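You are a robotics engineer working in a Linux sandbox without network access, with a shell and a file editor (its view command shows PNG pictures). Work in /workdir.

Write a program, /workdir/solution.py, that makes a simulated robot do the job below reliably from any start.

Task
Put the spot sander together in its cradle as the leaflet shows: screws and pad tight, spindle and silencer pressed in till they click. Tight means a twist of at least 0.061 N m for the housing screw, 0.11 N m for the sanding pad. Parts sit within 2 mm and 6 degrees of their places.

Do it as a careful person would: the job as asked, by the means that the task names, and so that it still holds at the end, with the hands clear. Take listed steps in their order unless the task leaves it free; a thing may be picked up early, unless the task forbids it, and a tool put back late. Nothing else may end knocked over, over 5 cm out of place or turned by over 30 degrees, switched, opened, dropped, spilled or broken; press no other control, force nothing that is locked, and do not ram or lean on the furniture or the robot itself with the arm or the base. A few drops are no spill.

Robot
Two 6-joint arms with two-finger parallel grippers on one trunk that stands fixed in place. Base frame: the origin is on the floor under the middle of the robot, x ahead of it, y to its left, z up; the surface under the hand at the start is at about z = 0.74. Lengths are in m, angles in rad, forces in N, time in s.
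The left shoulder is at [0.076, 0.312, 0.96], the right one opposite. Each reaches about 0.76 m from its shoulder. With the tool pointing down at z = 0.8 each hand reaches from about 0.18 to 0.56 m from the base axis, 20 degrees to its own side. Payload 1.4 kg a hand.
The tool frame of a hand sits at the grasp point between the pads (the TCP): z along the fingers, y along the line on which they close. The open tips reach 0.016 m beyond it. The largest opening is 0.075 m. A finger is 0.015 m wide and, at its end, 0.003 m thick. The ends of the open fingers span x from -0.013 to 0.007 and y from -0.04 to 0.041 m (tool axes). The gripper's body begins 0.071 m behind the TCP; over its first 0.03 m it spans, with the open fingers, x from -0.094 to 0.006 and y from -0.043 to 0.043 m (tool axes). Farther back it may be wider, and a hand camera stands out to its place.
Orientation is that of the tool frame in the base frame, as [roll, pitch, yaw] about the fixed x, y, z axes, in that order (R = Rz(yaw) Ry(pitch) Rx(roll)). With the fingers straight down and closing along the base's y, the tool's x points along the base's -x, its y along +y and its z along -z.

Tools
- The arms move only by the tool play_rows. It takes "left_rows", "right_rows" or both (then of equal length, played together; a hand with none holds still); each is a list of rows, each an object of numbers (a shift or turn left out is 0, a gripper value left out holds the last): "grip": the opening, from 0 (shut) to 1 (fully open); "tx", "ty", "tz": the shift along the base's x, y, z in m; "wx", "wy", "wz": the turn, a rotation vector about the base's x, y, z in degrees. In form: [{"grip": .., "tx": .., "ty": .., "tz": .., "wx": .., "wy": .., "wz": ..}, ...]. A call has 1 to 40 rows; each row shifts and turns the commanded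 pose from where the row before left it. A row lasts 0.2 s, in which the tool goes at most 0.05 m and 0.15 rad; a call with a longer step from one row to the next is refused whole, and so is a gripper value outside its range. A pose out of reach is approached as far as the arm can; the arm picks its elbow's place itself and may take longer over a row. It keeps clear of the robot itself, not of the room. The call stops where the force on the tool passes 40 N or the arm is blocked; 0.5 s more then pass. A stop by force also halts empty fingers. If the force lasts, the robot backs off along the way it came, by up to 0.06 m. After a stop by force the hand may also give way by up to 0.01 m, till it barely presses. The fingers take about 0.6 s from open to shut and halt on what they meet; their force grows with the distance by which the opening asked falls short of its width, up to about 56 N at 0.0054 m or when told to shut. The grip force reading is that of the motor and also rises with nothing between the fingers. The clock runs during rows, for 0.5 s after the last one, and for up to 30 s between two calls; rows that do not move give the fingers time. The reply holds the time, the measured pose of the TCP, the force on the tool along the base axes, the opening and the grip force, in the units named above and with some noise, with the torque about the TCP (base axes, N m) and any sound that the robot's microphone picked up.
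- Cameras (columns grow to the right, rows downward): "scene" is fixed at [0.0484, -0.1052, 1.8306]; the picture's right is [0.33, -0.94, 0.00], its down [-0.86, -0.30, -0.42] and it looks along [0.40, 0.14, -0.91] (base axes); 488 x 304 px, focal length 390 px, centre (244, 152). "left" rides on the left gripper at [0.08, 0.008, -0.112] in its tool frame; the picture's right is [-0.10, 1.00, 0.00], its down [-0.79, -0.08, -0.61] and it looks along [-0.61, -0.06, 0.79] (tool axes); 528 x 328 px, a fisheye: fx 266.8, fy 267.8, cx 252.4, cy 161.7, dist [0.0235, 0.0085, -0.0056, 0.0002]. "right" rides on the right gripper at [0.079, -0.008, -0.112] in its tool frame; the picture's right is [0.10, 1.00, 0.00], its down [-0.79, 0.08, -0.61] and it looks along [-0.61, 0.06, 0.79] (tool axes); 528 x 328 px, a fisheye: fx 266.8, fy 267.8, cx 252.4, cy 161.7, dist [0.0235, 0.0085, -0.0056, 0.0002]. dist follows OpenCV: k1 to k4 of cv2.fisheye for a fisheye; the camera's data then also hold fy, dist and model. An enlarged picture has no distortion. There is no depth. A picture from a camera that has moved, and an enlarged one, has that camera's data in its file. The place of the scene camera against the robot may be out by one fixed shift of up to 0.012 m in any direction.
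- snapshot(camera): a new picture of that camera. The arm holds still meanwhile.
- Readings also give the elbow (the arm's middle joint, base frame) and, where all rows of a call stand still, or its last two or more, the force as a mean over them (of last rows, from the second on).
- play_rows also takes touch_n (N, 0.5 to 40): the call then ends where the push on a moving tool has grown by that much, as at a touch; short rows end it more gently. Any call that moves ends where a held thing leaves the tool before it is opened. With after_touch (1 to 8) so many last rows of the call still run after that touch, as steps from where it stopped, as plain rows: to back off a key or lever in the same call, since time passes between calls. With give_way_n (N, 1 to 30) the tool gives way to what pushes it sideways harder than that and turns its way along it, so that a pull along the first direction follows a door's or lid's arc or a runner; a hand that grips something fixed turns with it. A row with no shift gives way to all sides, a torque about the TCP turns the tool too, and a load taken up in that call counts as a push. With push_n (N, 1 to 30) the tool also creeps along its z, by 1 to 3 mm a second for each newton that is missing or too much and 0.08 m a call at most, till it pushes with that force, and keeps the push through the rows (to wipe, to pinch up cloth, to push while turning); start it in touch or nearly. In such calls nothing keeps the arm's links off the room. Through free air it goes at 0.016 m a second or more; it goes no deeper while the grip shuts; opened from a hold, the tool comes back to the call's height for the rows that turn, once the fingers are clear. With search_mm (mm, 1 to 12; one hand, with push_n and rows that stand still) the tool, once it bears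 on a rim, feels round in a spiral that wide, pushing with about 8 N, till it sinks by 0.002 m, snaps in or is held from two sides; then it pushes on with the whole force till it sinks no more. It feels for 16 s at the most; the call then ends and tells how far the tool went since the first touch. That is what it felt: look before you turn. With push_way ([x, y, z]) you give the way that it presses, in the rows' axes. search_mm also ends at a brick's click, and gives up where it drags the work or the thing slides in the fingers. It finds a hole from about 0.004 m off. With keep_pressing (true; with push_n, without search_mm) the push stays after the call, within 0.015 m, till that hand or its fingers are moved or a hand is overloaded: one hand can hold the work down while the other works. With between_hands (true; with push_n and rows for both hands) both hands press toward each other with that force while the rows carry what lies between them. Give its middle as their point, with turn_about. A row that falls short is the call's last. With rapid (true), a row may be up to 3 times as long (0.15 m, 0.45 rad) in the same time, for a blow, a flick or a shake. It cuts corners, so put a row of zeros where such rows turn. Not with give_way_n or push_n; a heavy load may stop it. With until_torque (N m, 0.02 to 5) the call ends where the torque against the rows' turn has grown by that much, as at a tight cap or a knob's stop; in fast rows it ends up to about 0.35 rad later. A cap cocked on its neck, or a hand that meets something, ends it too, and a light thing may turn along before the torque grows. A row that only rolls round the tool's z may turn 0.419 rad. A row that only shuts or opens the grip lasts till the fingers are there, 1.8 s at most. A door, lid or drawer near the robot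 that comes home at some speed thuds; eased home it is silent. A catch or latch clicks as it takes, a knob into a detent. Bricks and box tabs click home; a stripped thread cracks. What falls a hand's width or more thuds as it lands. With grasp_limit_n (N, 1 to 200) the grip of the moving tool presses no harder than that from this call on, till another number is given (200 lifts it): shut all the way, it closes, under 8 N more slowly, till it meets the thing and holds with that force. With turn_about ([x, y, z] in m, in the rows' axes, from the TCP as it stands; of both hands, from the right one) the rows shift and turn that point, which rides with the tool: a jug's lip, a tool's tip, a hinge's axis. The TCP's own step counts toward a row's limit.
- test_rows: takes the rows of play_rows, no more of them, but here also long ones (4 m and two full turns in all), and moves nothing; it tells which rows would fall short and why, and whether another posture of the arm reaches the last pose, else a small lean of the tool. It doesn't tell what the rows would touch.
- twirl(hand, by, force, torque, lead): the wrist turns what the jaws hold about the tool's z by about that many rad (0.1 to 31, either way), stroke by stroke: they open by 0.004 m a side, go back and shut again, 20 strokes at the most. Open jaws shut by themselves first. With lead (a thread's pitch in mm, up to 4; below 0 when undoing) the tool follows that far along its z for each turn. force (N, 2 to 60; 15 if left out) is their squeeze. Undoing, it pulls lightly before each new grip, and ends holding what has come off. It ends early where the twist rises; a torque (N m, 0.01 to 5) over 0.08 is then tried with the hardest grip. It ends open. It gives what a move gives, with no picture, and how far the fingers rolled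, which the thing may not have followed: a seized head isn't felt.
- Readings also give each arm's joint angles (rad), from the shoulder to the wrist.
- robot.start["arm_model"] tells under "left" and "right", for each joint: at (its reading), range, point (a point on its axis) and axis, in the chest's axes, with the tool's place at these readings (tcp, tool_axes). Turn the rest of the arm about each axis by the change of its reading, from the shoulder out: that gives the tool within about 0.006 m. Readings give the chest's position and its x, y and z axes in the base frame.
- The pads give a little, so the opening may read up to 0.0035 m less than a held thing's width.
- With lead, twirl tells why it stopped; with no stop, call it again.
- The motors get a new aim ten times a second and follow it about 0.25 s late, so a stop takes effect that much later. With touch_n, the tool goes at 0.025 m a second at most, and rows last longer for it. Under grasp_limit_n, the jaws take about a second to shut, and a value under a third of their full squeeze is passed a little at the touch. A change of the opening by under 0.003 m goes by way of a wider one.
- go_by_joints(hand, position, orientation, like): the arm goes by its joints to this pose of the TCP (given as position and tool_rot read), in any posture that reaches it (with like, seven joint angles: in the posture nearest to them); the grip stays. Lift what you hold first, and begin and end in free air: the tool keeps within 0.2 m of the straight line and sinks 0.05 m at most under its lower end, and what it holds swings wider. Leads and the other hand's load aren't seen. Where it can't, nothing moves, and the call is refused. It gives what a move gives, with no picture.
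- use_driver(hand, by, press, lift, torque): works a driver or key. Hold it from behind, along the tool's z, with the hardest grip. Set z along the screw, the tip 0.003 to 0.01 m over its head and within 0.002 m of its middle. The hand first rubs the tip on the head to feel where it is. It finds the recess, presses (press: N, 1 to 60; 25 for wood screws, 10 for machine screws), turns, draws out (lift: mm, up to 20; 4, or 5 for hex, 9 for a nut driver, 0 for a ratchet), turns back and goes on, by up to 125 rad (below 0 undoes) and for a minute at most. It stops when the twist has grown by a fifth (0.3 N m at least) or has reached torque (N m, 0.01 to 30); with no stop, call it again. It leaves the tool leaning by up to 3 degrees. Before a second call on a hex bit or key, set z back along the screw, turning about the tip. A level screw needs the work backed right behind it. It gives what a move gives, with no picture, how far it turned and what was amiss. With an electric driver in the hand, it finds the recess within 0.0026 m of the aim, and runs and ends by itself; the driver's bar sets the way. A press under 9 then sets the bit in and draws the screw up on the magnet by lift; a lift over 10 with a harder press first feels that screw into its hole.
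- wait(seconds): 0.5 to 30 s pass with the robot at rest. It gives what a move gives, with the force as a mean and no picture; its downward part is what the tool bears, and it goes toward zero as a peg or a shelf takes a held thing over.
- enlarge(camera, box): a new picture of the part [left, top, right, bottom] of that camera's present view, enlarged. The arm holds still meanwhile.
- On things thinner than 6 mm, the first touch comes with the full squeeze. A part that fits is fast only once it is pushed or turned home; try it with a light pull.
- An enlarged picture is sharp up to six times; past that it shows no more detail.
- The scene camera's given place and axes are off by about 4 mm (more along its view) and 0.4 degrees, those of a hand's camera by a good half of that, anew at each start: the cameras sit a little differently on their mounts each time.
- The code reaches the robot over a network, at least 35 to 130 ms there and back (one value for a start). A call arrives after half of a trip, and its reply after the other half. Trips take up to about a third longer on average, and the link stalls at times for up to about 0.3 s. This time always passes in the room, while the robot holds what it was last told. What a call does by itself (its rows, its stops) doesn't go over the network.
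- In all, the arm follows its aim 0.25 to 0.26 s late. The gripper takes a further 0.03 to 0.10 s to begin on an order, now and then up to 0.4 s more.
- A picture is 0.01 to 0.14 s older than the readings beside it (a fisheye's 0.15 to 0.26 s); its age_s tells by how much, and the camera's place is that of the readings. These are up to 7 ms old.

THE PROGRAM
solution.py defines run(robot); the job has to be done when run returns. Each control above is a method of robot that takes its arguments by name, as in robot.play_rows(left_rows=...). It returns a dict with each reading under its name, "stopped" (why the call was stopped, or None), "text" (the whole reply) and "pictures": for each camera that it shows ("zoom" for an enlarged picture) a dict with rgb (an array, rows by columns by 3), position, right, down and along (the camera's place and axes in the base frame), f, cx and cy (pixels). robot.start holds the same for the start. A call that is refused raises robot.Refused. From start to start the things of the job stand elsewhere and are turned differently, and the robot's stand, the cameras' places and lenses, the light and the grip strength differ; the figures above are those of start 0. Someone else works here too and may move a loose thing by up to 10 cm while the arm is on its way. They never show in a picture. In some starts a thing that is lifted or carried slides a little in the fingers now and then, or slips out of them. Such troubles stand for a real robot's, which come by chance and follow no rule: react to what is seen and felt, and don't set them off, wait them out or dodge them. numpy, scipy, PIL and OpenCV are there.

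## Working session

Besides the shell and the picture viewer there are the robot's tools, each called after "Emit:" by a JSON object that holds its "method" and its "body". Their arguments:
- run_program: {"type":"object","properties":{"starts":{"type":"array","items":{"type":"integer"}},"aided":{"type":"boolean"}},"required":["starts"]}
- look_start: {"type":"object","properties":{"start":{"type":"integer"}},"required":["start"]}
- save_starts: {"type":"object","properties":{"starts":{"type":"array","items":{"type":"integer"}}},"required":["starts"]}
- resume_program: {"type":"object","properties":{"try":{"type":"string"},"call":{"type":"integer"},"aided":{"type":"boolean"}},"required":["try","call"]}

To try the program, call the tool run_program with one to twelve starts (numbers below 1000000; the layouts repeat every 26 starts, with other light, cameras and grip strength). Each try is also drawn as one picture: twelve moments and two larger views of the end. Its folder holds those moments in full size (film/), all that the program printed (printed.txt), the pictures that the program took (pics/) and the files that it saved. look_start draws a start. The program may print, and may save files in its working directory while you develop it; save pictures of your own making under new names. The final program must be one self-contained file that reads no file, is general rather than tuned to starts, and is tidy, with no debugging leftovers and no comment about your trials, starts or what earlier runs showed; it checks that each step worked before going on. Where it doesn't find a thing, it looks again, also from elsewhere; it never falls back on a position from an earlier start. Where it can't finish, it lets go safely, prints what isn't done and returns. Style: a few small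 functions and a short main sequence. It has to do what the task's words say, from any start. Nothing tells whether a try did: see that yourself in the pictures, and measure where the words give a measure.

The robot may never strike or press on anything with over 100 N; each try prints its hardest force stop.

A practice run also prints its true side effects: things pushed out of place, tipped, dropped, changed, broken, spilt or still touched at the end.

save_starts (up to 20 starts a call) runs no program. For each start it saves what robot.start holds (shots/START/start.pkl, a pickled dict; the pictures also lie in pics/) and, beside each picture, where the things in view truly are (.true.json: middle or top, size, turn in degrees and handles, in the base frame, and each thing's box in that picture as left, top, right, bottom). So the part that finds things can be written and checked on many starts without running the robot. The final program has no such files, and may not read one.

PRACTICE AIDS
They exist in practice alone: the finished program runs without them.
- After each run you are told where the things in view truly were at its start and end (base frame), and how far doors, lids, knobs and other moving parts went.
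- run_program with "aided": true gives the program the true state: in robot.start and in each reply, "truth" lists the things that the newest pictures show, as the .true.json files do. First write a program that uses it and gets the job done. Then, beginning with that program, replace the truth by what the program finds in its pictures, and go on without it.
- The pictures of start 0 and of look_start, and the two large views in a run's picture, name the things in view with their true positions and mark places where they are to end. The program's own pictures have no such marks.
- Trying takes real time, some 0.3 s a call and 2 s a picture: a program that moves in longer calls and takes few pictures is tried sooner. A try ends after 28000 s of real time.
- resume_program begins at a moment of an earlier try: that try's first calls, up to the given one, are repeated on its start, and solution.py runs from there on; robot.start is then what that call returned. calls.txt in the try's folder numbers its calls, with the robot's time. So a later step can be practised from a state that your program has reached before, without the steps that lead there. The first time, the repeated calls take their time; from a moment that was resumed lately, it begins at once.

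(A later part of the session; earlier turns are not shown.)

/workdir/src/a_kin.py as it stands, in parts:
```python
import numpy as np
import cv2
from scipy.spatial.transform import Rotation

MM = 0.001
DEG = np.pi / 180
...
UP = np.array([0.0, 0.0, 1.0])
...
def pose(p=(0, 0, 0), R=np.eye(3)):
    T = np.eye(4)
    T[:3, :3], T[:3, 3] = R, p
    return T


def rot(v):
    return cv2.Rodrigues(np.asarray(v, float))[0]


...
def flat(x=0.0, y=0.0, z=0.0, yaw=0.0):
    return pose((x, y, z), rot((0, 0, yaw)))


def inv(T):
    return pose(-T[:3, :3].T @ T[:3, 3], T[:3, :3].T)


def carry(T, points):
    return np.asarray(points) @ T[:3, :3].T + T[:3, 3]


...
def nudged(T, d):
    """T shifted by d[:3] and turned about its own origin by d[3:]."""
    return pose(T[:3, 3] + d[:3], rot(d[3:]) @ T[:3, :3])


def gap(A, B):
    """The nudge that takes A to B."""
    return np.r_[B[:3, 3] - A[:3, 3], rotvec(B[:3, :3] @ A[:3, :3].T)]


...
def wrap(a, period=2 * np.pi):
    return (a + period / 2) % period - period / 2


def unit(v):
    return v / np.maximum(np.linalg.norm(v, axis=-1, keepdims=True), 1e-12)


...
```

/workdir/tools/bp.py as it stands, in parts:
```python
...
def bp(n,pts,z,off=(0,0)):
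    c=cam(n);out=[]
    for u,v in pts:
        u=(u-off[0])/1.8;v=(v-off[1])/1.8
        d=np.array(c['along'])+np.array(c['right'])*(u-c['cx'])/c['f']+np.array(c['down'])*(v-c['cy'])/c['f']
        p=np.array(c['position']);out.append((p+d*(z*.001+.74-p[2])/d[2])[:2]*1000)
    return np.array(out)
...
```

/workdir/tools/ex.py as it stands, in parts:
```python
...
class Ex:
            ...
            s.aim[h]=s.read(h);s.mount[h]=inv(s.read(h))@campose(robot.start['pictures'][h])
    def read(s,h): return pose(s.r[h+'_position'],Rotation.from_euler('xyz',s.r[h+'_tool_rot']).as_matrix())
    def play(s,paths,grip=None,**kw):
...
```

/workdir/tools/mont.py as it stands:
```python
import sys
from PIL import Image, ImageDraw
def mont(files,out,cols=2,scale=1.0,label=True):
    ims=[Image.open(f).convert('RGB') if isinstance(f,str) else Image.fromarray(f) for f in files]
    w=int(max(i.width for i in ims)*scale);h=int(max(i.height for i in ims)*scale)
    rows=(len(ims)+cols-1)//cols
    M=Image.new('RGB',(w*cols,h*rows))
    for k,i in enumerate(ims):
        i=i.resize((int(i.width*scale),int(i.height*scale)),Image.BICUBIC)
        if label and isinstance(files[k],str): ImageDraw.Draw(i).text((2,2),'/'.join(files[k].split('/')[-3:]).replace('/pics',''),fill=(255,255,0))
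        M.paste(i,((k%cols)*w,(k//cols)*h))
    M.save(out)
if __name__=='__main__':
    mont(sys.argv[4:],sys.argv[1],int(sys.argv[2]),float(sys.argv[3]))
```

```bash
cd /workdir; cat > src/b_shape.py <<'E'


# ---------------------------------------------------------------- shapes (built in mm, kept in m)

def polar(r, degrees):
    return r * np.cos(degrees * DEG), r * np.sin(degrees * DEG)


class Shape:
    """Solids and hollows for telling what hides what, and sample points along the edges."""

    def __init__(self, step=1.5):
        self.step, self.solids, self.hollows, self.walls = step, [], [], []
        self.points, self.tangents, self.dark = np.zeros((0, 3)), np.zeros((0, 3)), np.zeros((0, 3))

    def _edge(self, points, tangents, dark=0.0):
        self.points = np.vstack([self.points, points * MM])
        self.tangents = np.vstack([self.tangents, np.broadcast_to(tangents, points.shape)])
        self.dark = np.vstack([self.dark, np.broadcast_to(dark, points.shape)])
        return self

    def line(self, a, b, dark=0.0):
        a, b = np.array(a, float), np.array(b, float)
        length = np.linalg.norm(b - a)
        end = min(0.9, length / 4)
        along = np.linspace(end, length - end, max(2, int(length / self.step)))
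        return self._edge(a + np.outer(along / length, b - a), (b - a) / length, dark)

    def ring(self, r, z, at=(0, 0), dark=0, gaps=None):
        """A circle; dark is 1 where its inside is the darker side, -1 where its outside is."""
        a = np.linspace(0, 2 * np.pi, max(14, int(2 * np.pi * r / self.step)), endpoint=False)
        if gaps is not None:
            a = a[np.abs(wrap(a, gaps[0])) * r > gaps[1]]
        out = np.c_[np.cos(a), np.sin(a), 0 * a]
        return self._edge(out * r + [*at, z], np.cross(UP, out), -dark * out)

    def disc(self, r, z0, z1, at=(0, 0), rims=(0, 1), wall=True):
        self.solids.append(np.array([*at, r, z0, z1]) * MM)
        for k in rims:
            self.ring(r, (z0, z1)[k], at)
        if wall:
            self.walls += [np.array([*at, r, z]) * MM for z in np.linspace(z0 + 1, z1 - 1, max(2, int((z1 - z0) / self.step)))]
        return self

    def bore(self, r, z0, z1, at=(0, 0), rims=(1,), dark=0):
        self.hollows.append(np.array([*at, r, z0, z1]) * MM)
        for k in rims:
            self.ring(r, (z0, z1)[k], at, dark * k)
        return self

    def box(self, size, z0, z1, at=(0, 0), turn=0, edges='tsb', hollow=False):
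        R = rot((0, 0, turn * DEG))
        c = np.array([[-1, -1, 0], [1, -1, 0], [1, 1, 0], [-1, 1, 0]]) * [size[0] / 2, size[1] / 2, 0] @ R.T + [*at, 0]
        normals = np.vstack([R.T, -R.T])
        half = np.array([size[0], size[1], z1 - z0]) / 2
        (self.hollows if hollow else self.solids).append(
            np.c_[normals, (normals @ [*at, (z0 + z1) / 2] + np.r_[half, half]) * MM])
        for a, b in zip(c, np.roll(c, 1, 0)):
            for kind, p, q in (('t', a + z1 * UP, b + z1 * UP), ('s', a + z0 * UP, a + z1 * UP), ('b', a + z0 * UP, b + z0 * UP)):
                if kind in edges:
                    self.line(p, q)
        return self

    def hull(self, corners):
        planes = np.unique(ConvexHull(np.array(corners, float) * MM).equations.round(7), axis=0)
        self.solids.append(planes * [1, 1, 1, -1])
        return self

    def outline(self, eye):
        """Edge points, their tangents and dark sides, with the round walls' outlines as seen from the eye."""
        P, D = [self.points], [self.tangents]
        if self.walls:
            w = np.array(self.walls)
            to_eye = eye[:2] - w[:, :2]
            facing = np.arctan2(to_eye[:, 1], to_eye[:, 0])
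            spread = np.arccos(np.minimum(w[:, 2] / np.linalg.norm(to_eye, axis=1), 1))
            for a in (facing + spread, facing - spread):
                P.append(np.c_[w[:, 0] + w[:, 2] * np.cos(a), w[:, 1] + w[:, 2] * np.sin(a), w[:, 3]])
                D.append(np.tile(UP, (len(w), 1)))
        P = np.vstack(P)
        return P, np.vstack(D), np.vstack([self.dark, np.zeros((len(P) - len(self.dark), 3))])

    def hides(self, points, eye, grow):
        """Which of the points the shape, grown by that much, hides from the eye."""
        rays = eye - points
        hidden = np.zeros(len(points), bool)
        hollows = [passage(h, points, rays, max(-grow, 0) + 1e-5) for h in self.hollows]
        for solid in self.solids:
            a, b = passage(solid, points, rays, grow)
            a = np.maximum(a, 0)
            if (a < b).any():
                for _ in range(2):
                    for enter, leave in hollows:
                        a = np.where((enter <= a) & (a < leave), leave, a)
                hidden |= a < np.minimum(b, 1)
        return hidden


def passage(solid, points, rays, grow):
    """Where rays enter and leave an upright cylinder (x, y, r, z0, z1) or a body bounded by planes."""
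    a, b = np.full(len(points), -np.inf), np.full(len(points), np.inf)
    if solid.ndim == 1:
        p, d = points[:, :2] - solid[:2], rays[:, :2]
        dd, pd = (d * d).sum(1) + 1e-18, (p * d).sum(1)
        root = np.sqrt(np.maximum(pd ** 2 - dd * ((p * p).sum(1) - (solid[2] + grow) ** 2), 0))
        a, b = (-pd - root) / dd, (-pd + root) / dd
        solid = np.array([[0, 0, 1, solid[4]], [0, 0, -1, -solid[3]]])
    speed = rays @ solid[:, :3].T + 1e-15
    t = (solid[:, 3] + grow - points @ solid[:, :3].T) / speed
    return (np.maximum(a, np.where(speed < 0, t, -np.inf).max(1)),
            np.minimum(b, np.where(speed > 0, t, np.inf).min(1)))
E
cat > src/d_vision.py <<'E'


# ---------------------------------------------------------------- fitting shapes to pictures

def camera_pose(picture):
    axes = np.array([picture['right'], picture['down'], picture['along']]).T
    return pose(picture['position'], Rotation.from_matrix(axes).as_matrix())


class View:
    """An undistorted picture, its camera's pose, and what blocks its sight as (shape, pose, margin)."""

    def __init__(self, picture, T=None):
        self.rgb, self.f = picture['rgb'], picture['f']
        self.centre = np.array([picture['cx'], picture['cy']]) - 0.5
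        self.T = camera_pose(picture) if T is None else T
        self.size = np.array(self.rgb.shape[1::-1])
        self.tone = cv2.GaussianBlur(np.log(self.rgb.astype(np.float32) + 25), (0, 0), 0.7)
        self.blockers = []

    def pixels(self, points):
        p = carry(inv(self.T), points)
        return p[..., :2] / np.maximum(p[..., 2:], 1e-3) * self.f + self.centre

    def rays(self, pixels):
        p = (np.asarray(pixels, float) - self.centre) / self.f
        return np.concatenate([p, np.ones_like(p[..., :1])], -1) @ self.T[:3, :3].T

    def inside(self, pixels, margin):
        return ((pixels > margin) & (pixels < self.size - 1 - margin)).all(-1)

    def blocked(self, points, blockers):
        hidden = np.zeros(len(points), bool)
        for shape, T, grow in blockers:
            back = inv(T)
            hidden |= shape.hides(carry(back, points), carry(back, self.T[:3, 3]), grow)
        return hidden

    def edges(self, group, T, margin=3):
        """The edge samples of a group of (shape, pose) at T that this view should show, in T's frame."""
        placed = [(shape, T @ at, -0.12 * MM) for shape, at in group]
        found = []
        for shape, at in group:
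            P, D, dark = shape.outline(carry(inv(T @ at), self.T[:3, 3]))
            found.append(np.stack([carry(at, P), D @ at[:3, :3].T, dark @ at[:3, :3].T], 1))
        found = np.vstack(found)
        found = found[self.inside(self.pixels(carry(T, found[:, 0])), margin)]
        return found[~self.blocked(carry(T, found[:, 0]), placed + self.blockers)]

    def project(self, samples, T):
        """Pixels of edge samples, their normals (toward the dark side, if known) and whether that is known."""
        X = carry(T, samples[:, 0])
        uv = self.pixels(X)
        along = unit(self.pixels(X + 1e-4 * samples[:, 1] @ T[:3, :3].T) - uv)
        normal = np.c_[-along[:, 1], along[:, 0]]
        side = np.sign(((self.pixels(X + 1e-4 * samples[:, 2] @ T[:3, :3].T) - uv) * normal).sum(1).round(9))
        return uv, normal * np.where(side == 0, 1, side)[:, None], side != 0

    def sample(self, image, pixels):
        pixels = pixels.astype(np.float32)
        return cv2.remap(image, pixels[..., 0], pixels[..., 1], cv2.INTER_LINEAR, borderMode=cv2.BORDER_REPLICATE)

    def nearest_edges(self, uv, normal, signed, reach):
        """For each sample, the offset along its normal of the likeliest edge, and that edge's clarity (0 to 1)."""
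        steps = np.arange(-np.ceil(reach) - 2, np.ceil(reach) + 3)
        line = uv[:, None] + steps[:, None] * normal[:, None]
        along = np.c_[normal[:, 1], -normal[:, 0]][:, None]
        tone = sum(self.sample(self.tone, line + k * along) for k in (-1.5, 0, 1.5)) / 3
        slope = tone[:, 2:] - tone[:, :-2]
        strength = np.linalg.norm(slope, axis=2)
        strength *= ~(signed[:, None] & (slope.sum(2) > 0))
        left, mid, right = strength[:, :-2], strength[:, 1:-1], strength[:, 2:]
        offset = steps[2:-2] + 0.5 * (left - right) / np.minimum(left - 2 * mid + right, -1e-6)
        clarity = np.where((mid >= left) & (mid > right) & (mid > FAINT_EDGE), mid / (mid + CLEAR_EDGE), 0)
        best = (clarity * np.exp(-0.7 * np.minimum(offset / reach, 9) ** 2)).argmax(1)[:, None]
        clarity = np.take_along_axis(clarity, best, 1)[:, 0]
        return np.where(clarity > 0, np.take_along_axis(offset, best, 1)[:, 0], 99), clarity

    def edge_maps(self):
        """How clearly an edge runs through each pixel, for eight directions, at half size."""
        if not hasattr(self, 'maps'):
            half = cv2.resize(self.tone, None, fx=0.5, fy=0.5, interpolation=cv2.INTER_AREA)
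            gx, gy = cv2.Sobel(half, -1, 1, 0) / 4, cv2.Sobel(half, -1, 0, 1) / 4
            whole = np.sqrt((gx ** 2 + gy ** 2).sum(2)) + 1e-6
            self.maps = []
            for a in np.arange(8) * np.pi / 8:
                part = np.linalg.norm(gx * np.cos(a) + gy * np.sin(a), axis=2).astype(np.float32)
                self.maps.append(cv2.GaussianBlur((part / whole) ** 6 * whole ** 2 / (whole ** 2 + 0.02), (0, 0), 0.8))
        return self.maps


FAINT_EDGE, CLEAR_EDGE = 0.035, 0.12


def best_shift(view, group, T, reach):
    """The shift in the picture, up to reach pixels, that lays most of the group's edges on edges; and its score."""
    samples = view.edges(group, T, -reach / 2)
    if len(samples) < 10:
        return np.zeros(2), 0.0
    uv, normal, _ = view.project(samples[::1 + len(samples) // 500], T)
    r = int(reach / 2) + 1
    pad = 2 * r + 1
    maps = [np.pad(m, pad, constant_values=0.15) for m in view.edge_maps()]
    bins = np.round(np.arctan2(normal[:, 1], normal[:, 0]) * 8 / np.pi).astype(int) % 8
    score = np.zeros((2 * r + 1, 2 * r + 1), np.float32)
    for (x, y), k in zip(np.round(uv / 2 - 0.25).astype(int) + pad, bins):
        score += maps[k][y - r:y + r + 1, x - r:x + r + 1]
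    y, x = np.unravel_index(score.argmax(), score.shape)
    return 2.0 * np.array([x - r, y - r]), score.max() / len(uv)


def swung(view, T, shift):
    """T turned about the camera so that it moves by that shift in the picture."""
    eye = view.T[:3, 3]
    at = np.clip(view.pixels(T[:3, 3]), 0, view.size)
    a, b = unit(view.rays([at, at + shift]))
    R = rot(np.cross(a, b))
    return pose(eye + R @ (T[:3, 3] - eye), R @ T[:3, :3])


def doubt(shift, turn):
    """The covariance of a pose that is known to so many mm and degrees."""
    return np.diag(np.r_[np.broadcast_to(shift, 3) * MM, np.broadcast_to(turn, 3) * DEG] ** 2)


Fit = namedtuple('Fit', 'T cov match count')


def fit(views, group, T, cov, reaches=(8, 5, 3, 2), prior=None):
    """Refines the pose of a group of shapes on the edges in the views. match is the share of edges found."""
    prior, stiffness = T if prior is None else prior, np.linalg.inv(cov)
    H, hits = stiffness, np.zeros(0)
    for k, reach in enumerate(reaches):
        if k in (0, len(reaches) - 2):
            seen = [(view, view.edges(group, T)) for view in views]
            seen = [(view, samples) for view, samples in seen if len(samples) > 3]
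        if not seen:
            break
        rows, offsets, clarity = [], [], []
        for view, samples in seen:
            uv, normal, signed = view.project(samples, T)
            offset, clear = view.nearest_edges(uv, normal, signed, reach)
            X = carry(T, samples[:, 0])
            p = carry(inv(view.T), X)
            pull = np.c_[normal, -(normal * p[:, :2]).sum(1) / p[:, 2]] * view.f / p[:, 2:] @ view.T[:3, :3].T
            rows.append(np.c_[pull, np.cross(X - T[:3, 3], pull)])
            offsets.append(offset)
            clarity.append(clear)
        J, offset, clarity = np.vstack(rows), np.concatenate(offsets), np.concatenate(clarity)
        d, home = np.zeros(6), gap(T, prior)
        for width in (1.0, 0.6, 0.4, 0.35):
            w = clarity / (1 + ((offset - J @ d) / (width * reach)) ** 2) ** 2 / EDGE_NOISE ** 2
            H = J.T @ (J * w[:, None]) + stiffness
            d = np.linalg.solve(H, J.T @ (w * offset) + stiffness @ home)
        hits = np.exp(-0.5 * (offset - J @ d) ** 2) * np.minimum(clarity * 2, 1)
        T = nudged(T, d)
    return Fit(T, np.linalg.inv(H), hits.mean() if len(hits) else 0.0, len(hits))


EDGE_NOISE = 1.5
E
sed -i 's/^import numpy as np/from collections import namedtuple\n\nimport numpy as np/; s/^from scipy.spatial.transform/from scipy.spatial import ConvexHull\nfrom scipy.spatial.transform/' src/a_kin.py
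cat > tools/lib.py <<'E'
import sys,pickle,glob,time,json
sys.path[:0]=['/workdir/tools']
from mont import mont
for f in sorted(glob.glob('/workdir/src/[a-y]_*.py')): exec(compile(open(f).read(),f,'exec'))
np.set_printoptions(precision=2,suppress=True,linewidth=200)
def draw(view,items,scale=1):
    im=cv2.resize(view.rgb,None,fx=scale,fy=scale,interpolation=cv2.INTER_CUBIC)
    for group,T in items:
        s=view.edges(group,T)
        if len(s)<1: continue
        uv,n,sg=view.project(s,T);o,c=view.nearest_edges(uv,n,sg,2)
        for p,oo in zip((uv+.5)*scale-.5,o):
            cv2.circle(im,(int(p[0]*16),int(p[1]*16)),14,(0,255,0) if abs(oo)<1 else (255,0,255),-1,cv2.LINE_AA,4)
    return im
def readpose(r,h): return pose(r[h+'_position'],Rotation.from_euler('xyz',r[h+'_tool_rot']).as_matrix())
I4=np.eye(4)
def fmt(d): return '['+' '.join('%.2f'%x for x in np.r_[d[:3]/MM,d[3:]/DEG])+']'
def bundle(make,par,items,iters=6,reach=(6,4,3,3,2,2),free=None):
    """items: list of [view,T]; make(par)->group; refine par and T's"""
    names=[k for k in par if free is None or k in free]
    for it in range(iters):
        g=make(par);gs=[make({**par,k:par[k]+1e-3}) for k in names]
        H=np.eye(len(names))*.05;b=np.zeros(len(names))
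        for item in items:
            v,T=item
            T=item[1]=fit([v],g,T,doubt(20,10),(reach[it],2,2)).T
            def allpts(g):
                out=[]
                for sh,at in g:
                    P,D,dk=sh.outline(carry(inv(T@at),v.T[:3,3]));out.append(np.stack([carry(at,P),D@at[:3,:3].T,dk@at[:3,:3].T],1))
                return np.vstack(out)
            S=allpts(g);X=carry(T,S[:,0])
            ok=v.inside(v.pixels(X),4)&~v.blocked(X,[(s,T@a,-.12*MM) for s,a in g]+v.blockers)
            uv,n,sg=v.project(S[ok],T);o,c=v.nearest_edges(uv,n,sg,reach[it])
            cols=[]
            for g2 in gs:
                S2=allpts(g2)
                cols.append(((v.pixels(carry(T,S2[ok,0]))-uv)*n).sum(1)/1e-3 if len(S2)==len(S) else np.zeros(ok.sum()))
            Jp=np.array(cols).T
            Jt=np.array([((v.pixels(carry(nudged(T,e*1e-6),S[ok,0]))-uv)*n).sum(1)/1e-6 for e in np.eye(6)]).T
            w=c/(1+(o/(.6*reach[it]))**2)**2
            A=Jt.T@(Jt*w[:,None])+np.eye(6);B=Jt.T@(Jp*w[:,None]);Ai=np.linalg.inv(A)
            H+=Jp.T@(Jp*w[:,None])-B.T@Ai@B;b+=Jp.T@(w*o)-B.T@Ai@Jt.T@(w*o)
        d=np.linalg.solve(H,b)
        par={**par,**{k:par[k]+x for k,x in zip(names,d)}}
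    sd=np.sqrt(np.diag(np.linalg.inv(H)))
    print(' '.join(f'{k}={par[k]:.2f}({s:.2f})' for k,s in zip(names,sd)))
    return par
E
cat > tools/cr.py <<'E'
exec(open('tools/lib.py').read())
par=dict(H=32.01,hz=12.01,R=38.,sr=33.,sh=2.2,pr=23.5,pd=2.01,pz=70.01,pk=14.2,pkz=28.01,ck=6.2,bz=32.01,br=46.01,bl=27.01,bw=15.01,b1=200.,b2=-20.,
  sx=21.,sy=-68.,sl=23.01,sw=12.51,sz=32.01,hw=28.01,h0=-38.,h1=-85.01,hh=32.01,sil=-66.,silr=5.5,px=58.01,py0=68.,py1=-100.01,qx=48.,qy0=58.,qy1=-89.,qr=4.01,ky=-34.,kl=7.01,kw=8.01,kz=38.01)
def make(p):
    s=Shape(2.0)
    s.box((2*p['px'],p['py0']-p['py1']),0,p['hz'],(0,(p['py0']+p['py1'])/2),edges='t')
    for x in(-1,1):
        for y in(p['qy0'],p['qy1']): s.ring(p['qr'],p['hz'],(x*p['qx'],y))
        s.box((p['sw'],p['sl']),p['hz'],p['sz'],(x*p['sx'],p['sy']))
    for a in(90,p['b1'],p['b2']): s.box((p['bw'],p['bl']),p['hz'],p['bz'],polar(p['br'],a),a)
    s.disc(p['R'],p['hz'],p['H'],rims=(1,))
    s.bore(p['pk'],p['pkz'],p['H']+.001,rims=(0,1)).bore(p['ck'],20,p['pkz']+.001)
    for a in(90,210,330): s.bore(p['sh'],20,p['H']+.001,polar(p['sr'],a),dark=1)
    for a in(30,150): s.disc(p['pd'],p['H'],p['pz']-2,polar(p['pr'],a),rims=())
    s.box((p['hw'],p['h0']-p['h1']),p['hz'],p['hh'],(0,(p['h0']+p['h1'])/2),edges='t').bore(p['silr'],20,p['hh']+.001,(0,p['sil']),dark=1)
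    s.box((p['kw'],p['kl']),p['H'],p['kz'],(0,p['ky']),edges='ts')
    return [(s,I4)]
if __name__=='__main__':
  items=[]
  for st in(0,1):
    L=[x for x in pickle.load(open(f'runs/004_start{st}/log.pkl','rb')) if x.get('tag')=='cradle']
    B=flat(.51,.01-.05*st,.74)
    for x in L:
        t=time.time();v=View(x['pic']);g=make(par)
        sh,sc=best_shift(v,g,B,110);T=swung(v,B,sh)
        f=fit([v],g,T,doubt(10,5),(14,10,8,5,3,2));print(x['hand'],sh,'%.2f %.2f'%(sc,f.match),f.count,fmt(gap(B,f.T)),'%.2f'%(time.time()-t))
        items.append([v,f.T])
  par=bundle(make,par,items,8,(10,8,6,4,3,3,2,2),free=[k for k in par if k not in('R','hz','pz')])
  pickle.dump(par,open('v/par.pkl','wb'))
  mont([draw(items[i][0],[(make(par),items[i][1])],1.6) for i in(0,3,9,13)],'v/a.png',2)
E
python3 tools/cr.py
```

```text
left [-6.  6.] 0.35 0.50 815 [-3.25 0.61 8.91 3.52 1.63 -0.02] 0.05
left [6. 2.] 0.36 0.35 877 [1.20 1.83 1.59 0.66 -1.10 -0.12] 0.05
left [ 8. 12.] 0.31 0.38 856 [3.80 -0.87 1.36 0.77 -0.19 0.34] 0.05
left [-4. 16.] 0.31 0.38 879 [-0.31 -1.36 7.76 1.51 -0.22 -0.06] 0.05
left [6. 6.] 0.31 0.37 916 [1.94 0.62 2.04 0.03 0.00 -1.30] 0.05
left [0. 0.] 0.32 0.38 944 [-1.13 2.83 2.03 1.30 0.26 -0.25] 0.06
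left [-4.  4.] 0.29 0.43 940 [-2.78 0.77 5.42 1.23 -0.01 0.16] 0.06
left [ 6. 12.] 0.34 0.38 848 [3.68 0.20 3.78 -0.28 -3.75 -0.47] 0.06
right [12.  0.] 0.34 0.53 584 [-8.33 2.30 4.44 0.24 4.61 0.02] 0.05
right [-10.  -4.] 0.32 0.43 727 [-3.05 -3.68 1.58 0.37 4.41 -0.25] 0.06
right [-10.  12.] 0.33 0.49 707 [3.01 -0.59 4.79 1.51 0.57 -0.54] 0.05
right [-4. 10.] 0.30 0.49 802 [-1.57 -3.92 7.46 1.39 1.65 0.94] 0.06
right [-10.   6.] 0.34 0.40 846 [-1.32 -1.72 4.54 1.76 1.57 -0.29] 0.06
right [-10.  -2.] 0.29 0.44 950 [-5.72 -4.27 4.92 1.05 2.31 0.03] 0.06
right [-4.  8.] 0.30 0.43 969 [-6.07 -5.36 11.08 0.67 4.81 0.30] 0.06
right [-4.  8.] 0.32 0.40 797 [-0.25 -0.04 4.93 2.16 -0.18 0.26] 0.06
left [-22.  52.] 0.26 0.48 973 [7.47 -21.76 14.28 -1.61 -3.14 -3.38] 0.05
left [-24.  44.] 0.24 0.38 935 [3.70 -14.04 8.98 -1.65 -2.88 -3.27] 0.05
left [-22.  42.] 0.25 0.37 919 [2.82 -12.44 9.77 -1.28 -2.77 -3.08] 0.05
left [-34.  36.] 0.34 0.38 917 [1.75 -12.13 12.50 -1.20 -1.06 -2.81] 0.05
left [ 0. 48.] 0.19 0.26 957 [5.25 -13.26 9.87 -4.34 -2.64 -2.40] 0.05
left [-20.  62.] 0.29 0.40 1033 [-1.21 -12.15 13.18 -2.35 -1.14 -3.19] 0.06
left [-56.  38.] 0.33 0.42 963 [-0.17 -18.60 9.33 -2.16 -1.83 -2.67] 0.06
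left [-14.  72.] 0.26 0.36 920 [5.16 -11.81 18.09 -2.62 -6.62 -3.37] 0.06
right [10. 10.] 0.36 0.55 631 [-5.74 4.17 6.75 0.91 4.43 -0.48] 0.05
right [-2. 10.] 0.35 0.41 785 [-1.96 0.87 4.62 1.02 4.36 -0.36] 0.05
right [-8. 18.] 0.35 0.32 727 [3.64 -0.13 4.75 0.89 -1.68 0.42] 0.05
right [-2. 20.] 0.34 0.43 848 [-1.42 1.45 8.45 2.60 3.03 0.19] 0.05
right [0. 8.] 0.34 0.36 859 [0.47 0.78 4.20 1.58 -1.86 -0.37] 0.06
right [-6.  4.] 0.32 0.38 1005 [-2.26 -1.57 4.48 1.18 -2.54 -0.06] 0.06
right [-2. 14.] 0.32 0.37 975 [-3.11 -1.89 8.83 0.63 2.71 -0.30] 0.06
right [ 2. 12.] 0.34 0.34 805 [1.64 1.46 4.45 0.72 -3.69 -0.18] 0.05
H=32.01(4.47) sr=32.85(0.04) sh=2.38(0.03) pr=22.93(0.02) pd=1.71(0.01) pk=14.21(0.02) pkz=29.13(0.03) ck=6.39(0.03) bz=31.98(0.02) br=45.27(0.02) bl=27.19(0.03) bw=15.22(0.02) b1=199.86(0.03) b2=-20.42(0.04) sx=20.69(0.03) sy=-66.66(0.03) sl=23.33(0.04) sw=13.27(0.04) sz=31.23(0.04) hw=28.45(0.04) h0=-36.99(0.06) h1=-83.34(0.05) hh=31.80(0.03) sil=-65.49(0.05) silr=5.27(0.03) px=57.00(0.02) py0=66.86(0.04) py1=-95.16(0.07) qx=46.60(0.06) qy0=56.62(0.07) qy1=-86.85(0.11) qr=3.56(0.04) ky=-33.97(0.04) kl=7.38(0.08) kw=8.76(0.12) kz=37.04(0.06)
```

View /workdir/v/a.png

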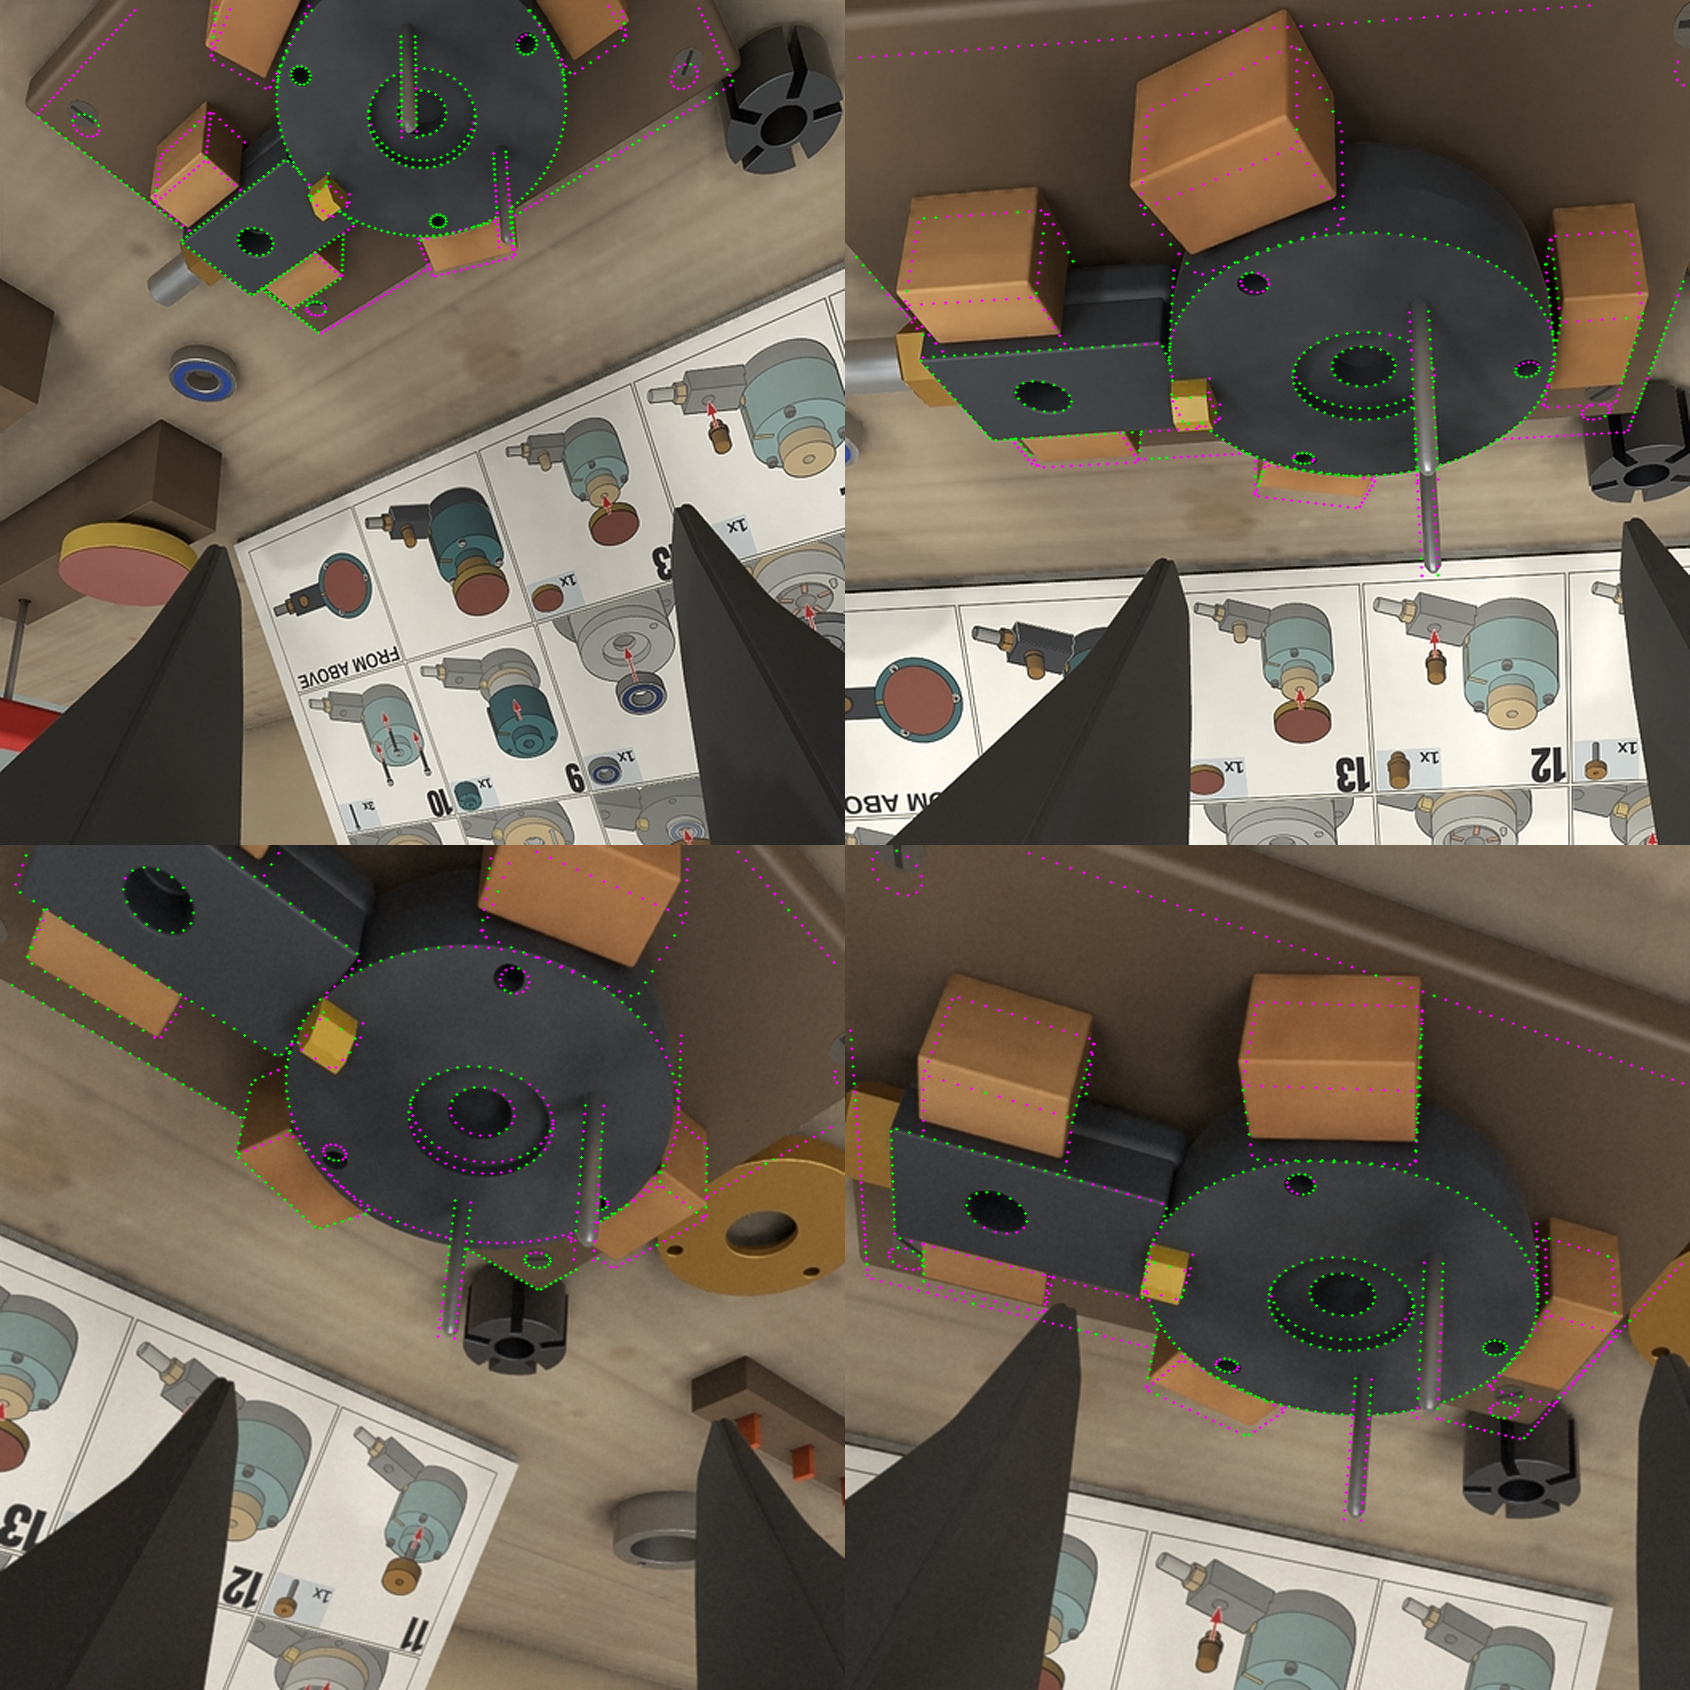

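```bash
cd /workdir; sed -i 's/H=32.01/H=36.01/; s/pkz=28.01/pkz=33.01/; s/hh=32.01/hh=36.01/; s/kz=38.01/kz=42.01/; s/pr=23.5/pr=23./; s/pd=2.01/pd=1.7/; s/pz=70.01/pz=72.01/' tools/cr.py
sed -i "s/not in('R','hz','pz')/not in('R','hz','pz')/" tools/cr.py; python3 tools/cr.py | cut -c1-900 | tail -12
```

```text
left [-22.  42.] 0.30 0.51 991 [-0.51 -12.05 11.65 -0.93 -2.04 -2.92] 0.07
left [-56.  38.] 0.43 0.54 917 [-2.01 -18.18 11.53 -2.16 -0.97 -2.60] 0.07
left [-16.  60.] 0.28 0.52 855 [2.83 -9.69 17.04 -0.25 -3.55 -2.53] 0.06
right [12.  4.] 0.41 0.74 598 [-5.01 4.13 3.94 1.46 2.18 0.15] 0.06
right [0. 4.] 0.41 0.60 733 [-0.06 1.14 1.61 1.45 1.45 -0.94] 0.06
right [-6. 12.] 0.38 0.59 676 [2.95 0.56 3.07 1.70 1.10 -1.06] 0.06
right [ 0. 12.] 0.42 0.60 779 [-1.17 0.41 5.35 1.86 1.85 -0.13] 0.07
right [0. 4.] 0.36 0.55 767 [-1.48 0.93 2.70 1.80 1.60 -1.10] 0.07
right [-4. -6.] 0.37 0.48 936 [-4.09 -1.24 2.70 1.43 1.92 -0.61] 0.07
right [ 0. 10.] 0.39 0.59 931 [-2.35 -0.85 6.90 1.27 2.22 -0.21] 0.07
right [ 4. 10.] 0.42 0.51 730 [-0.58 2.05 3.17 1.77 0.65 0.04] 0.07
H=36.01(4.47) sr=32.77(0.02) sh=2.49(0.01) pr=23.46(0.02) pd=1.79(0.01) pk=14.19(0.01) pkz=33.05(0.02) ck=6.44(0.02) bz=31.71(0.02) br=46.60(0.01) bl=27.80(0.02) bw=15.75(0.02) b1=200.01(0.02) b2=-19.88(0.03) sx=21.63(0.02) sy=-67.90(0.02) sl=23.74(0.03) sw=13.75(0.03) sz=31.79(0.02) hw=28.02(0.03) h0=-37.10(0.04) h1=-83.79(0.04) hh=34.70(0.02) sil=-65.94(0.03) silr=5.25(0.02) px=58.30(0.02) py0=68.39(0.04) py1=-97.00(0.07) qx=47.95(0.05) qy0=58.26(0.06) qy1=-87.77(0.08) qr=2.87(0.04) ky=-34.47(0.03) kl=7.23(0.05) kw=7.52(0.08) kz=41.99(0.06)
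```

View /workdir/v/a.png

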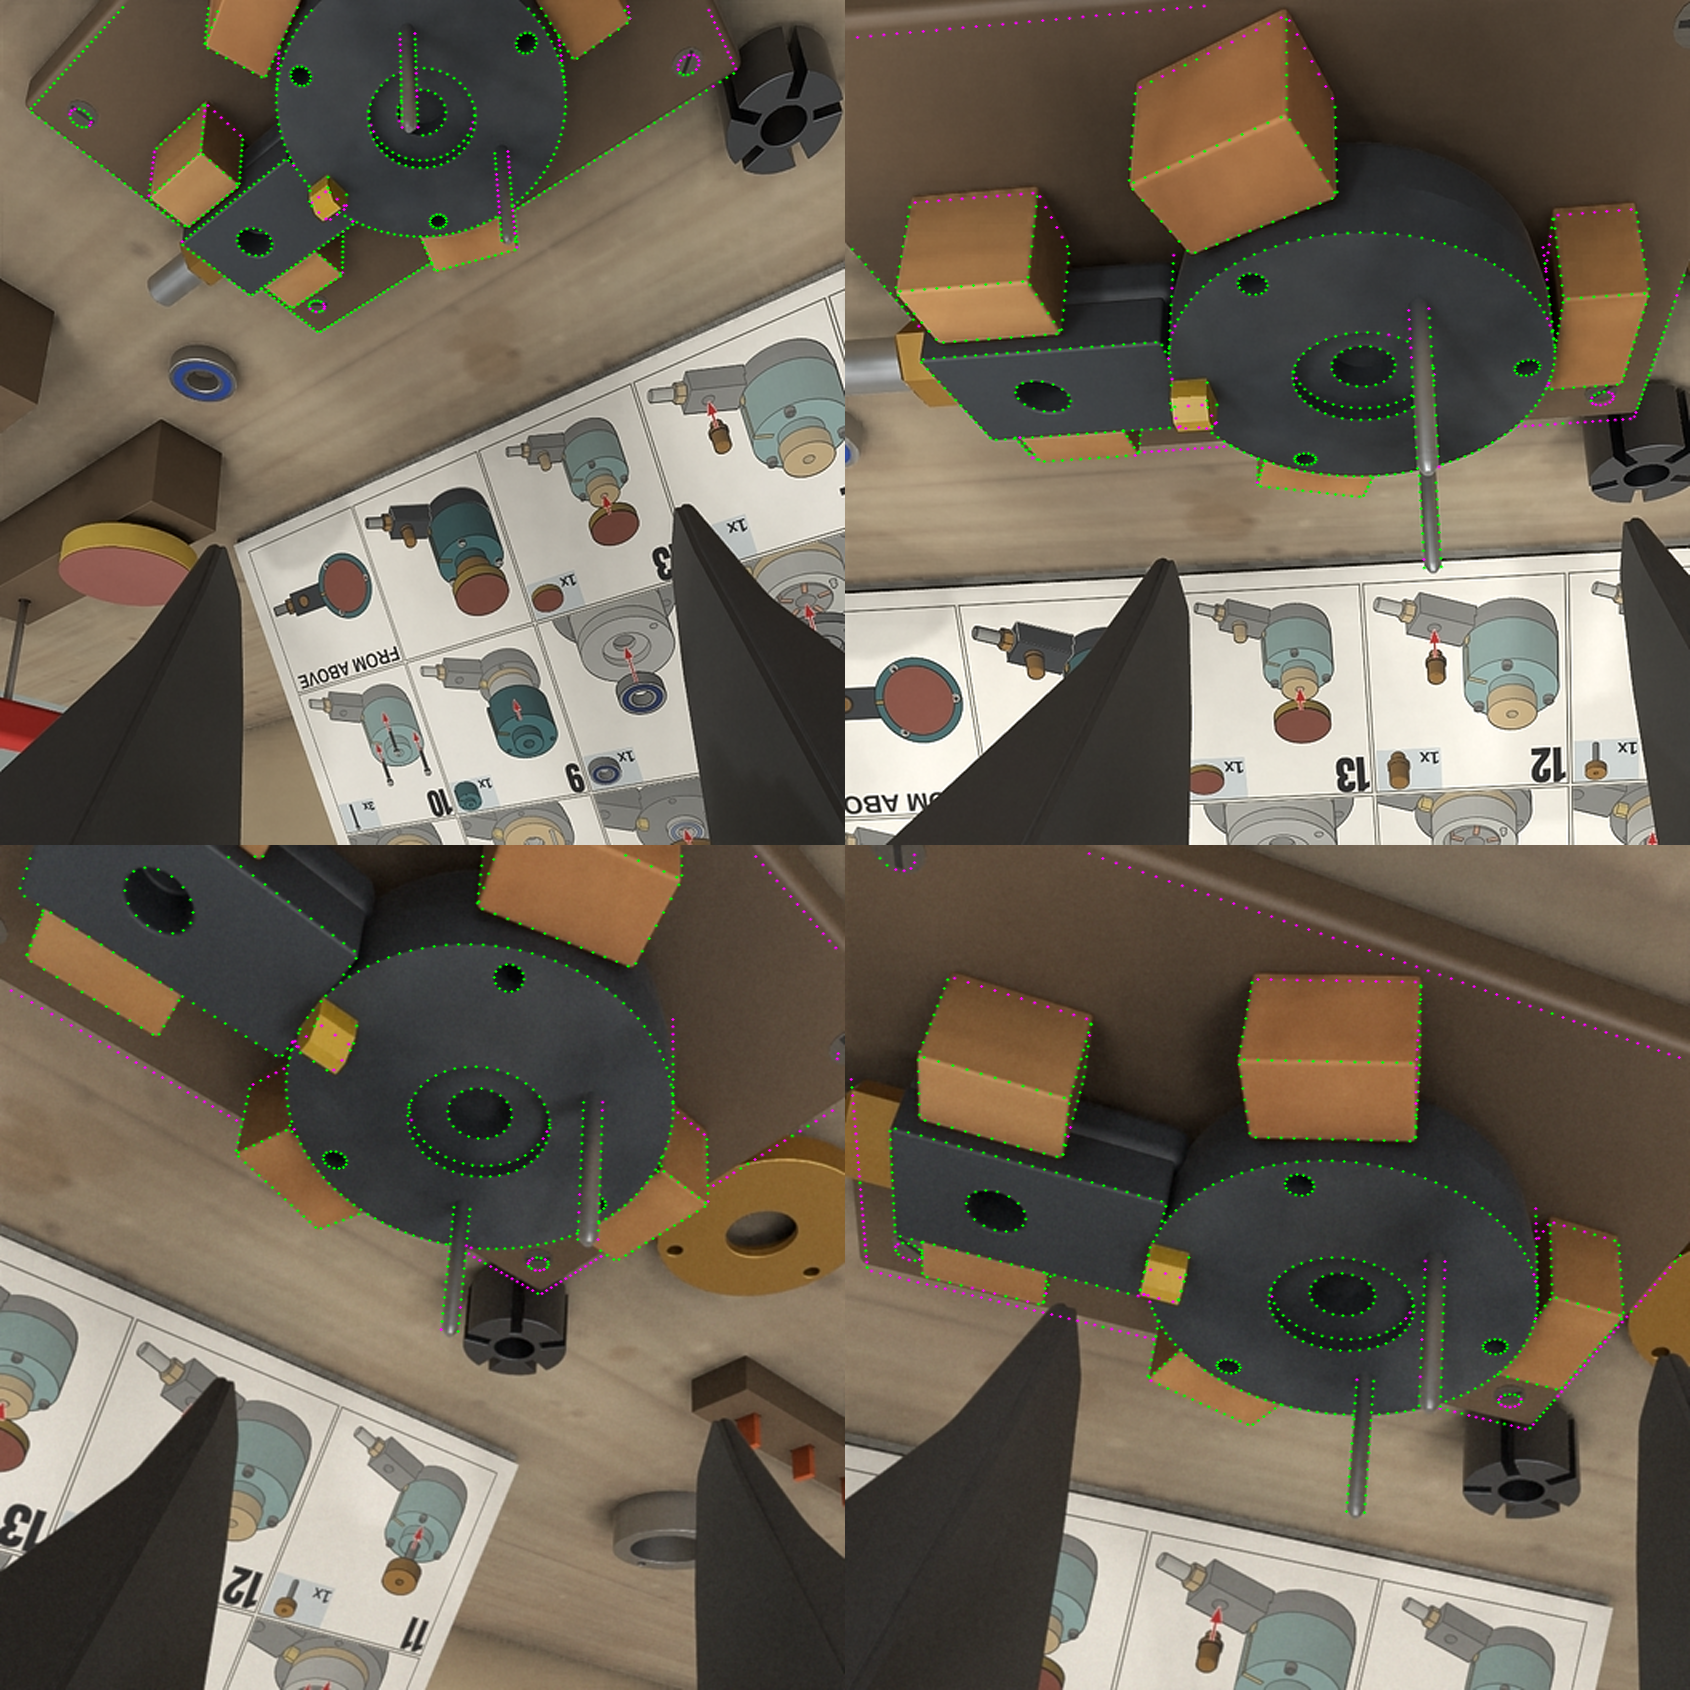

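```bash
cd /workdir; cat > tools/cr.py <<'E'
exec(open('tools/lib.py').read())
par=dict(H=36.01,hz=12.01,R=38.,sr=33.,sh=2.5,pr=23.5,pd=1.9,pz=72.01,pk=14.2,pkz=33.01,ck=6.4,bz=31.8,br=46.61,bl=27.81,bw=15.81,b1=200.,b2=-20.,
  sx=21.6,sy=-68.,sl=23.81,sw=13.81,sz=31.81,hw=28.01,h0=-37.,h1=-84.01,hh=35.01,sil=-66.,silr=5.25,px=60.01,py0=70.,py1=-100.01,qx=48.,qy0=58.,qy1=-88.,qr=4.51,ky=-34.5,kl=7.01,kw=7.61,kz=43.01,ox=0.,oy=0.,oa=0.,pa=30.,pb=150.,bb=12.01,pt=11.5)
def make(p):
    s=Shape(2.0)
    s.box((2*p['px'],p['py0']-p['py1']),0,p['pt'],(0,(p['py0']+p['py1'])/2),edges='t')
    for x in(-1,1):
        for y in(p['qy0'],p['qy1']): s.ring(p['qr'],p['hz']+.2,(x*p['qx'],y))
        s.box((p['sw'],p['sl']),p['bb'],p['sz'],(x*p['sx'],p['sy']))
    for a in(90,p['b1'],p['b2']): s.box((p['bw'],p['bl']),p['bb'],p['bz'],polar(p['br'],a),a)
    c=s;s=Shape(2.0)
    s.disc(p['R'],p['hz'],p['H'],rims=(1,),wall=False)
    s.bore(p['pk'],p['pkz'],p['H']+.001,rims=(0,1)).bore(p['ck'],20,p['pkz']+.001)
    for a in(90,210,330): s.bore(p['sh'],20,p['H']+.001,polar(p['sr'],a),dark=1)
    for a in(p['pa'],p['pb']): s.disc(p['pd'],p['H'],p['pz']-4,polar(p['pr'],a),rims=())
    s.box((p['hw'],p['h0']-p['h1']),p['hz'],p['hh'],(0,(p['h0']+p['h1'])/2),edges='t').bore(p['silr'],20,p['hh']+.001,(0,p['sil']),dark=1)
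    s.box((p['kw'],p['kl']),p['H'],p['kz'],(0,p['ky']),edges='ts')
    return [(c,I4),(s,flat(p['ox']*MM,p['oy']*MM,0,p['oa']*DEG))]
if __name__=='__main__':
 for st in(0,1):
  items=[]
  if 1:
    L=[x for x in pickle.load(open(f'runs/004_start{st}/log.pkl','rb')) if x.get('tag')=='cradle']
    B=flat(.51,.01-.05*st,.74)
    for x in L:
        t=time.time();v=View(x['pic']);g=make(par)
        sh,sc=best_shift(v,g,B,110);T=swung(v,B,sh)
        f=fit([v],g,T,doubt(10,5),(14,10,8,5,3,2))
        items.append([v,f.T])
  p=bundle(make,par,items,8,(10,8,6,4,3,3,2,2),free=[k for k in par if k not in('R','H','pz')])
  print([round(fit([v],make(p),T,doubt(10,5)).match,2) for v,T in items])
 pickle.dump(p,open('v/par.pkl','wb'))
 mont([draw(items[i][0],[(make(p),items[i][1])],1.6) for i in(5,11)],'v/a.png',2)
E
python3 tools/cr.py
```

```text
hz=10.26(0.08) sr=32.79(0.02) sh=2.49(0.02) pr=23.47(0.02) pd=1.81(0.01) pk=14.19(0.02) pkz=33.00(0.03) ck=6.45(0.03) bz=31.71(0.02) br=46.64(0.02) bl=27.82(0.03) bw=15.74(0.02) b1=199.98(0.04) b2=-20.01(0.05) sx=21.63(0.03) sy=-68.04(0.04) sl=23.79(0.04) sw=13.71(0.04) sz=31.71(0.03) hw=28.04(0.04) h0=-37.13(0.06) h1=-83.93(0.05) hh=34.62(0.03) sil=-66.05(0.05) silr=5.26(0.03) px=59.74(0.03) py0=69.81(0.05) py1=-99.74(0.07) qx=47.92(0.07) qy0=58.05(0.10) qy1=-88.63(0.13) qr=3.56(0.05) ky=-34.53(0.04) kl=7.26(0.07) kw=7.52(0.13) kz=42.28(0.08) ox=0.04(0.02) oy=-0.01(0.02) oa=-0.03(0.03) pa=30.11(0.08) pb=149.97(0.08) bb=10.53(0.04) pt=9.08(0.03)
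[np.float64(0.89), np.float64(0.91), np.float64(0.91), np.float64(0.92), np.float64(0.87), np.float64(0.87), np.float64(0.89), np.float64(0.89), np.float64(0.9), np.float64(0.92), np.float64(0.91), np.float64(0.9), np.float64(0.91), np.float64(0.9), np.float64(0.88), np.float64(0.87)]
hz=10.14(0.06) sr=32.79(0.03) sh=2.49(0.02) pr=23.50(0.02) pd=1.80(0.01) pk=14.19(0.02) pkz=33.01(0.03) ck=6.45(0.03) bz=31.71(0.02) br=46.65(0.02) bl=27.80(0.03) bw=15.74(0.02) b1=199.98(0.04) b2=-20.01(0.05) sx=21.63(0.03) sy=-68.05(0.04) sl=23.84(0.04) sw=13.67(0.04) sz=31.70(0.03) hw=27.99(0.04) h0=-37.11(0.06) h1=-83.98(0.05) hh=34.61(0.03) sil=-66.04(0.05) silr=5.26(0.03) px=59.70(0.03) py0=69.86(0.04) py1=-99.76(0.07) qx=48.03(0.06) qy0=58.33(0.06) qy1=-88.56(0.11) qr=3.75(0.04) ky=-34.53(0.04) kl=7.24(0.07) kw=7.52(0.13) kz=42.28(0.08) ox=0.04(0.02) oy=-0.02(0.02) oa=-0.03(0.03) pa=30.09(0.08) pb=149.97(0.08) bb=10.55(0.04) pt=9.06(0.03)
[np.float64(0.89), np.float64(0.9), np.float64(0.9), np.float64(0.9), np.float64(0.88), np.float64(0.84), np.float64(0.82), np.float64(0.88), np.float64(0.93), np.float64(0.93), np.float64(0.93), np.float64(0.9), np.float64(0.92), np.float64(0.89), np.float64(0.89), np.float64(0.89)]
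```

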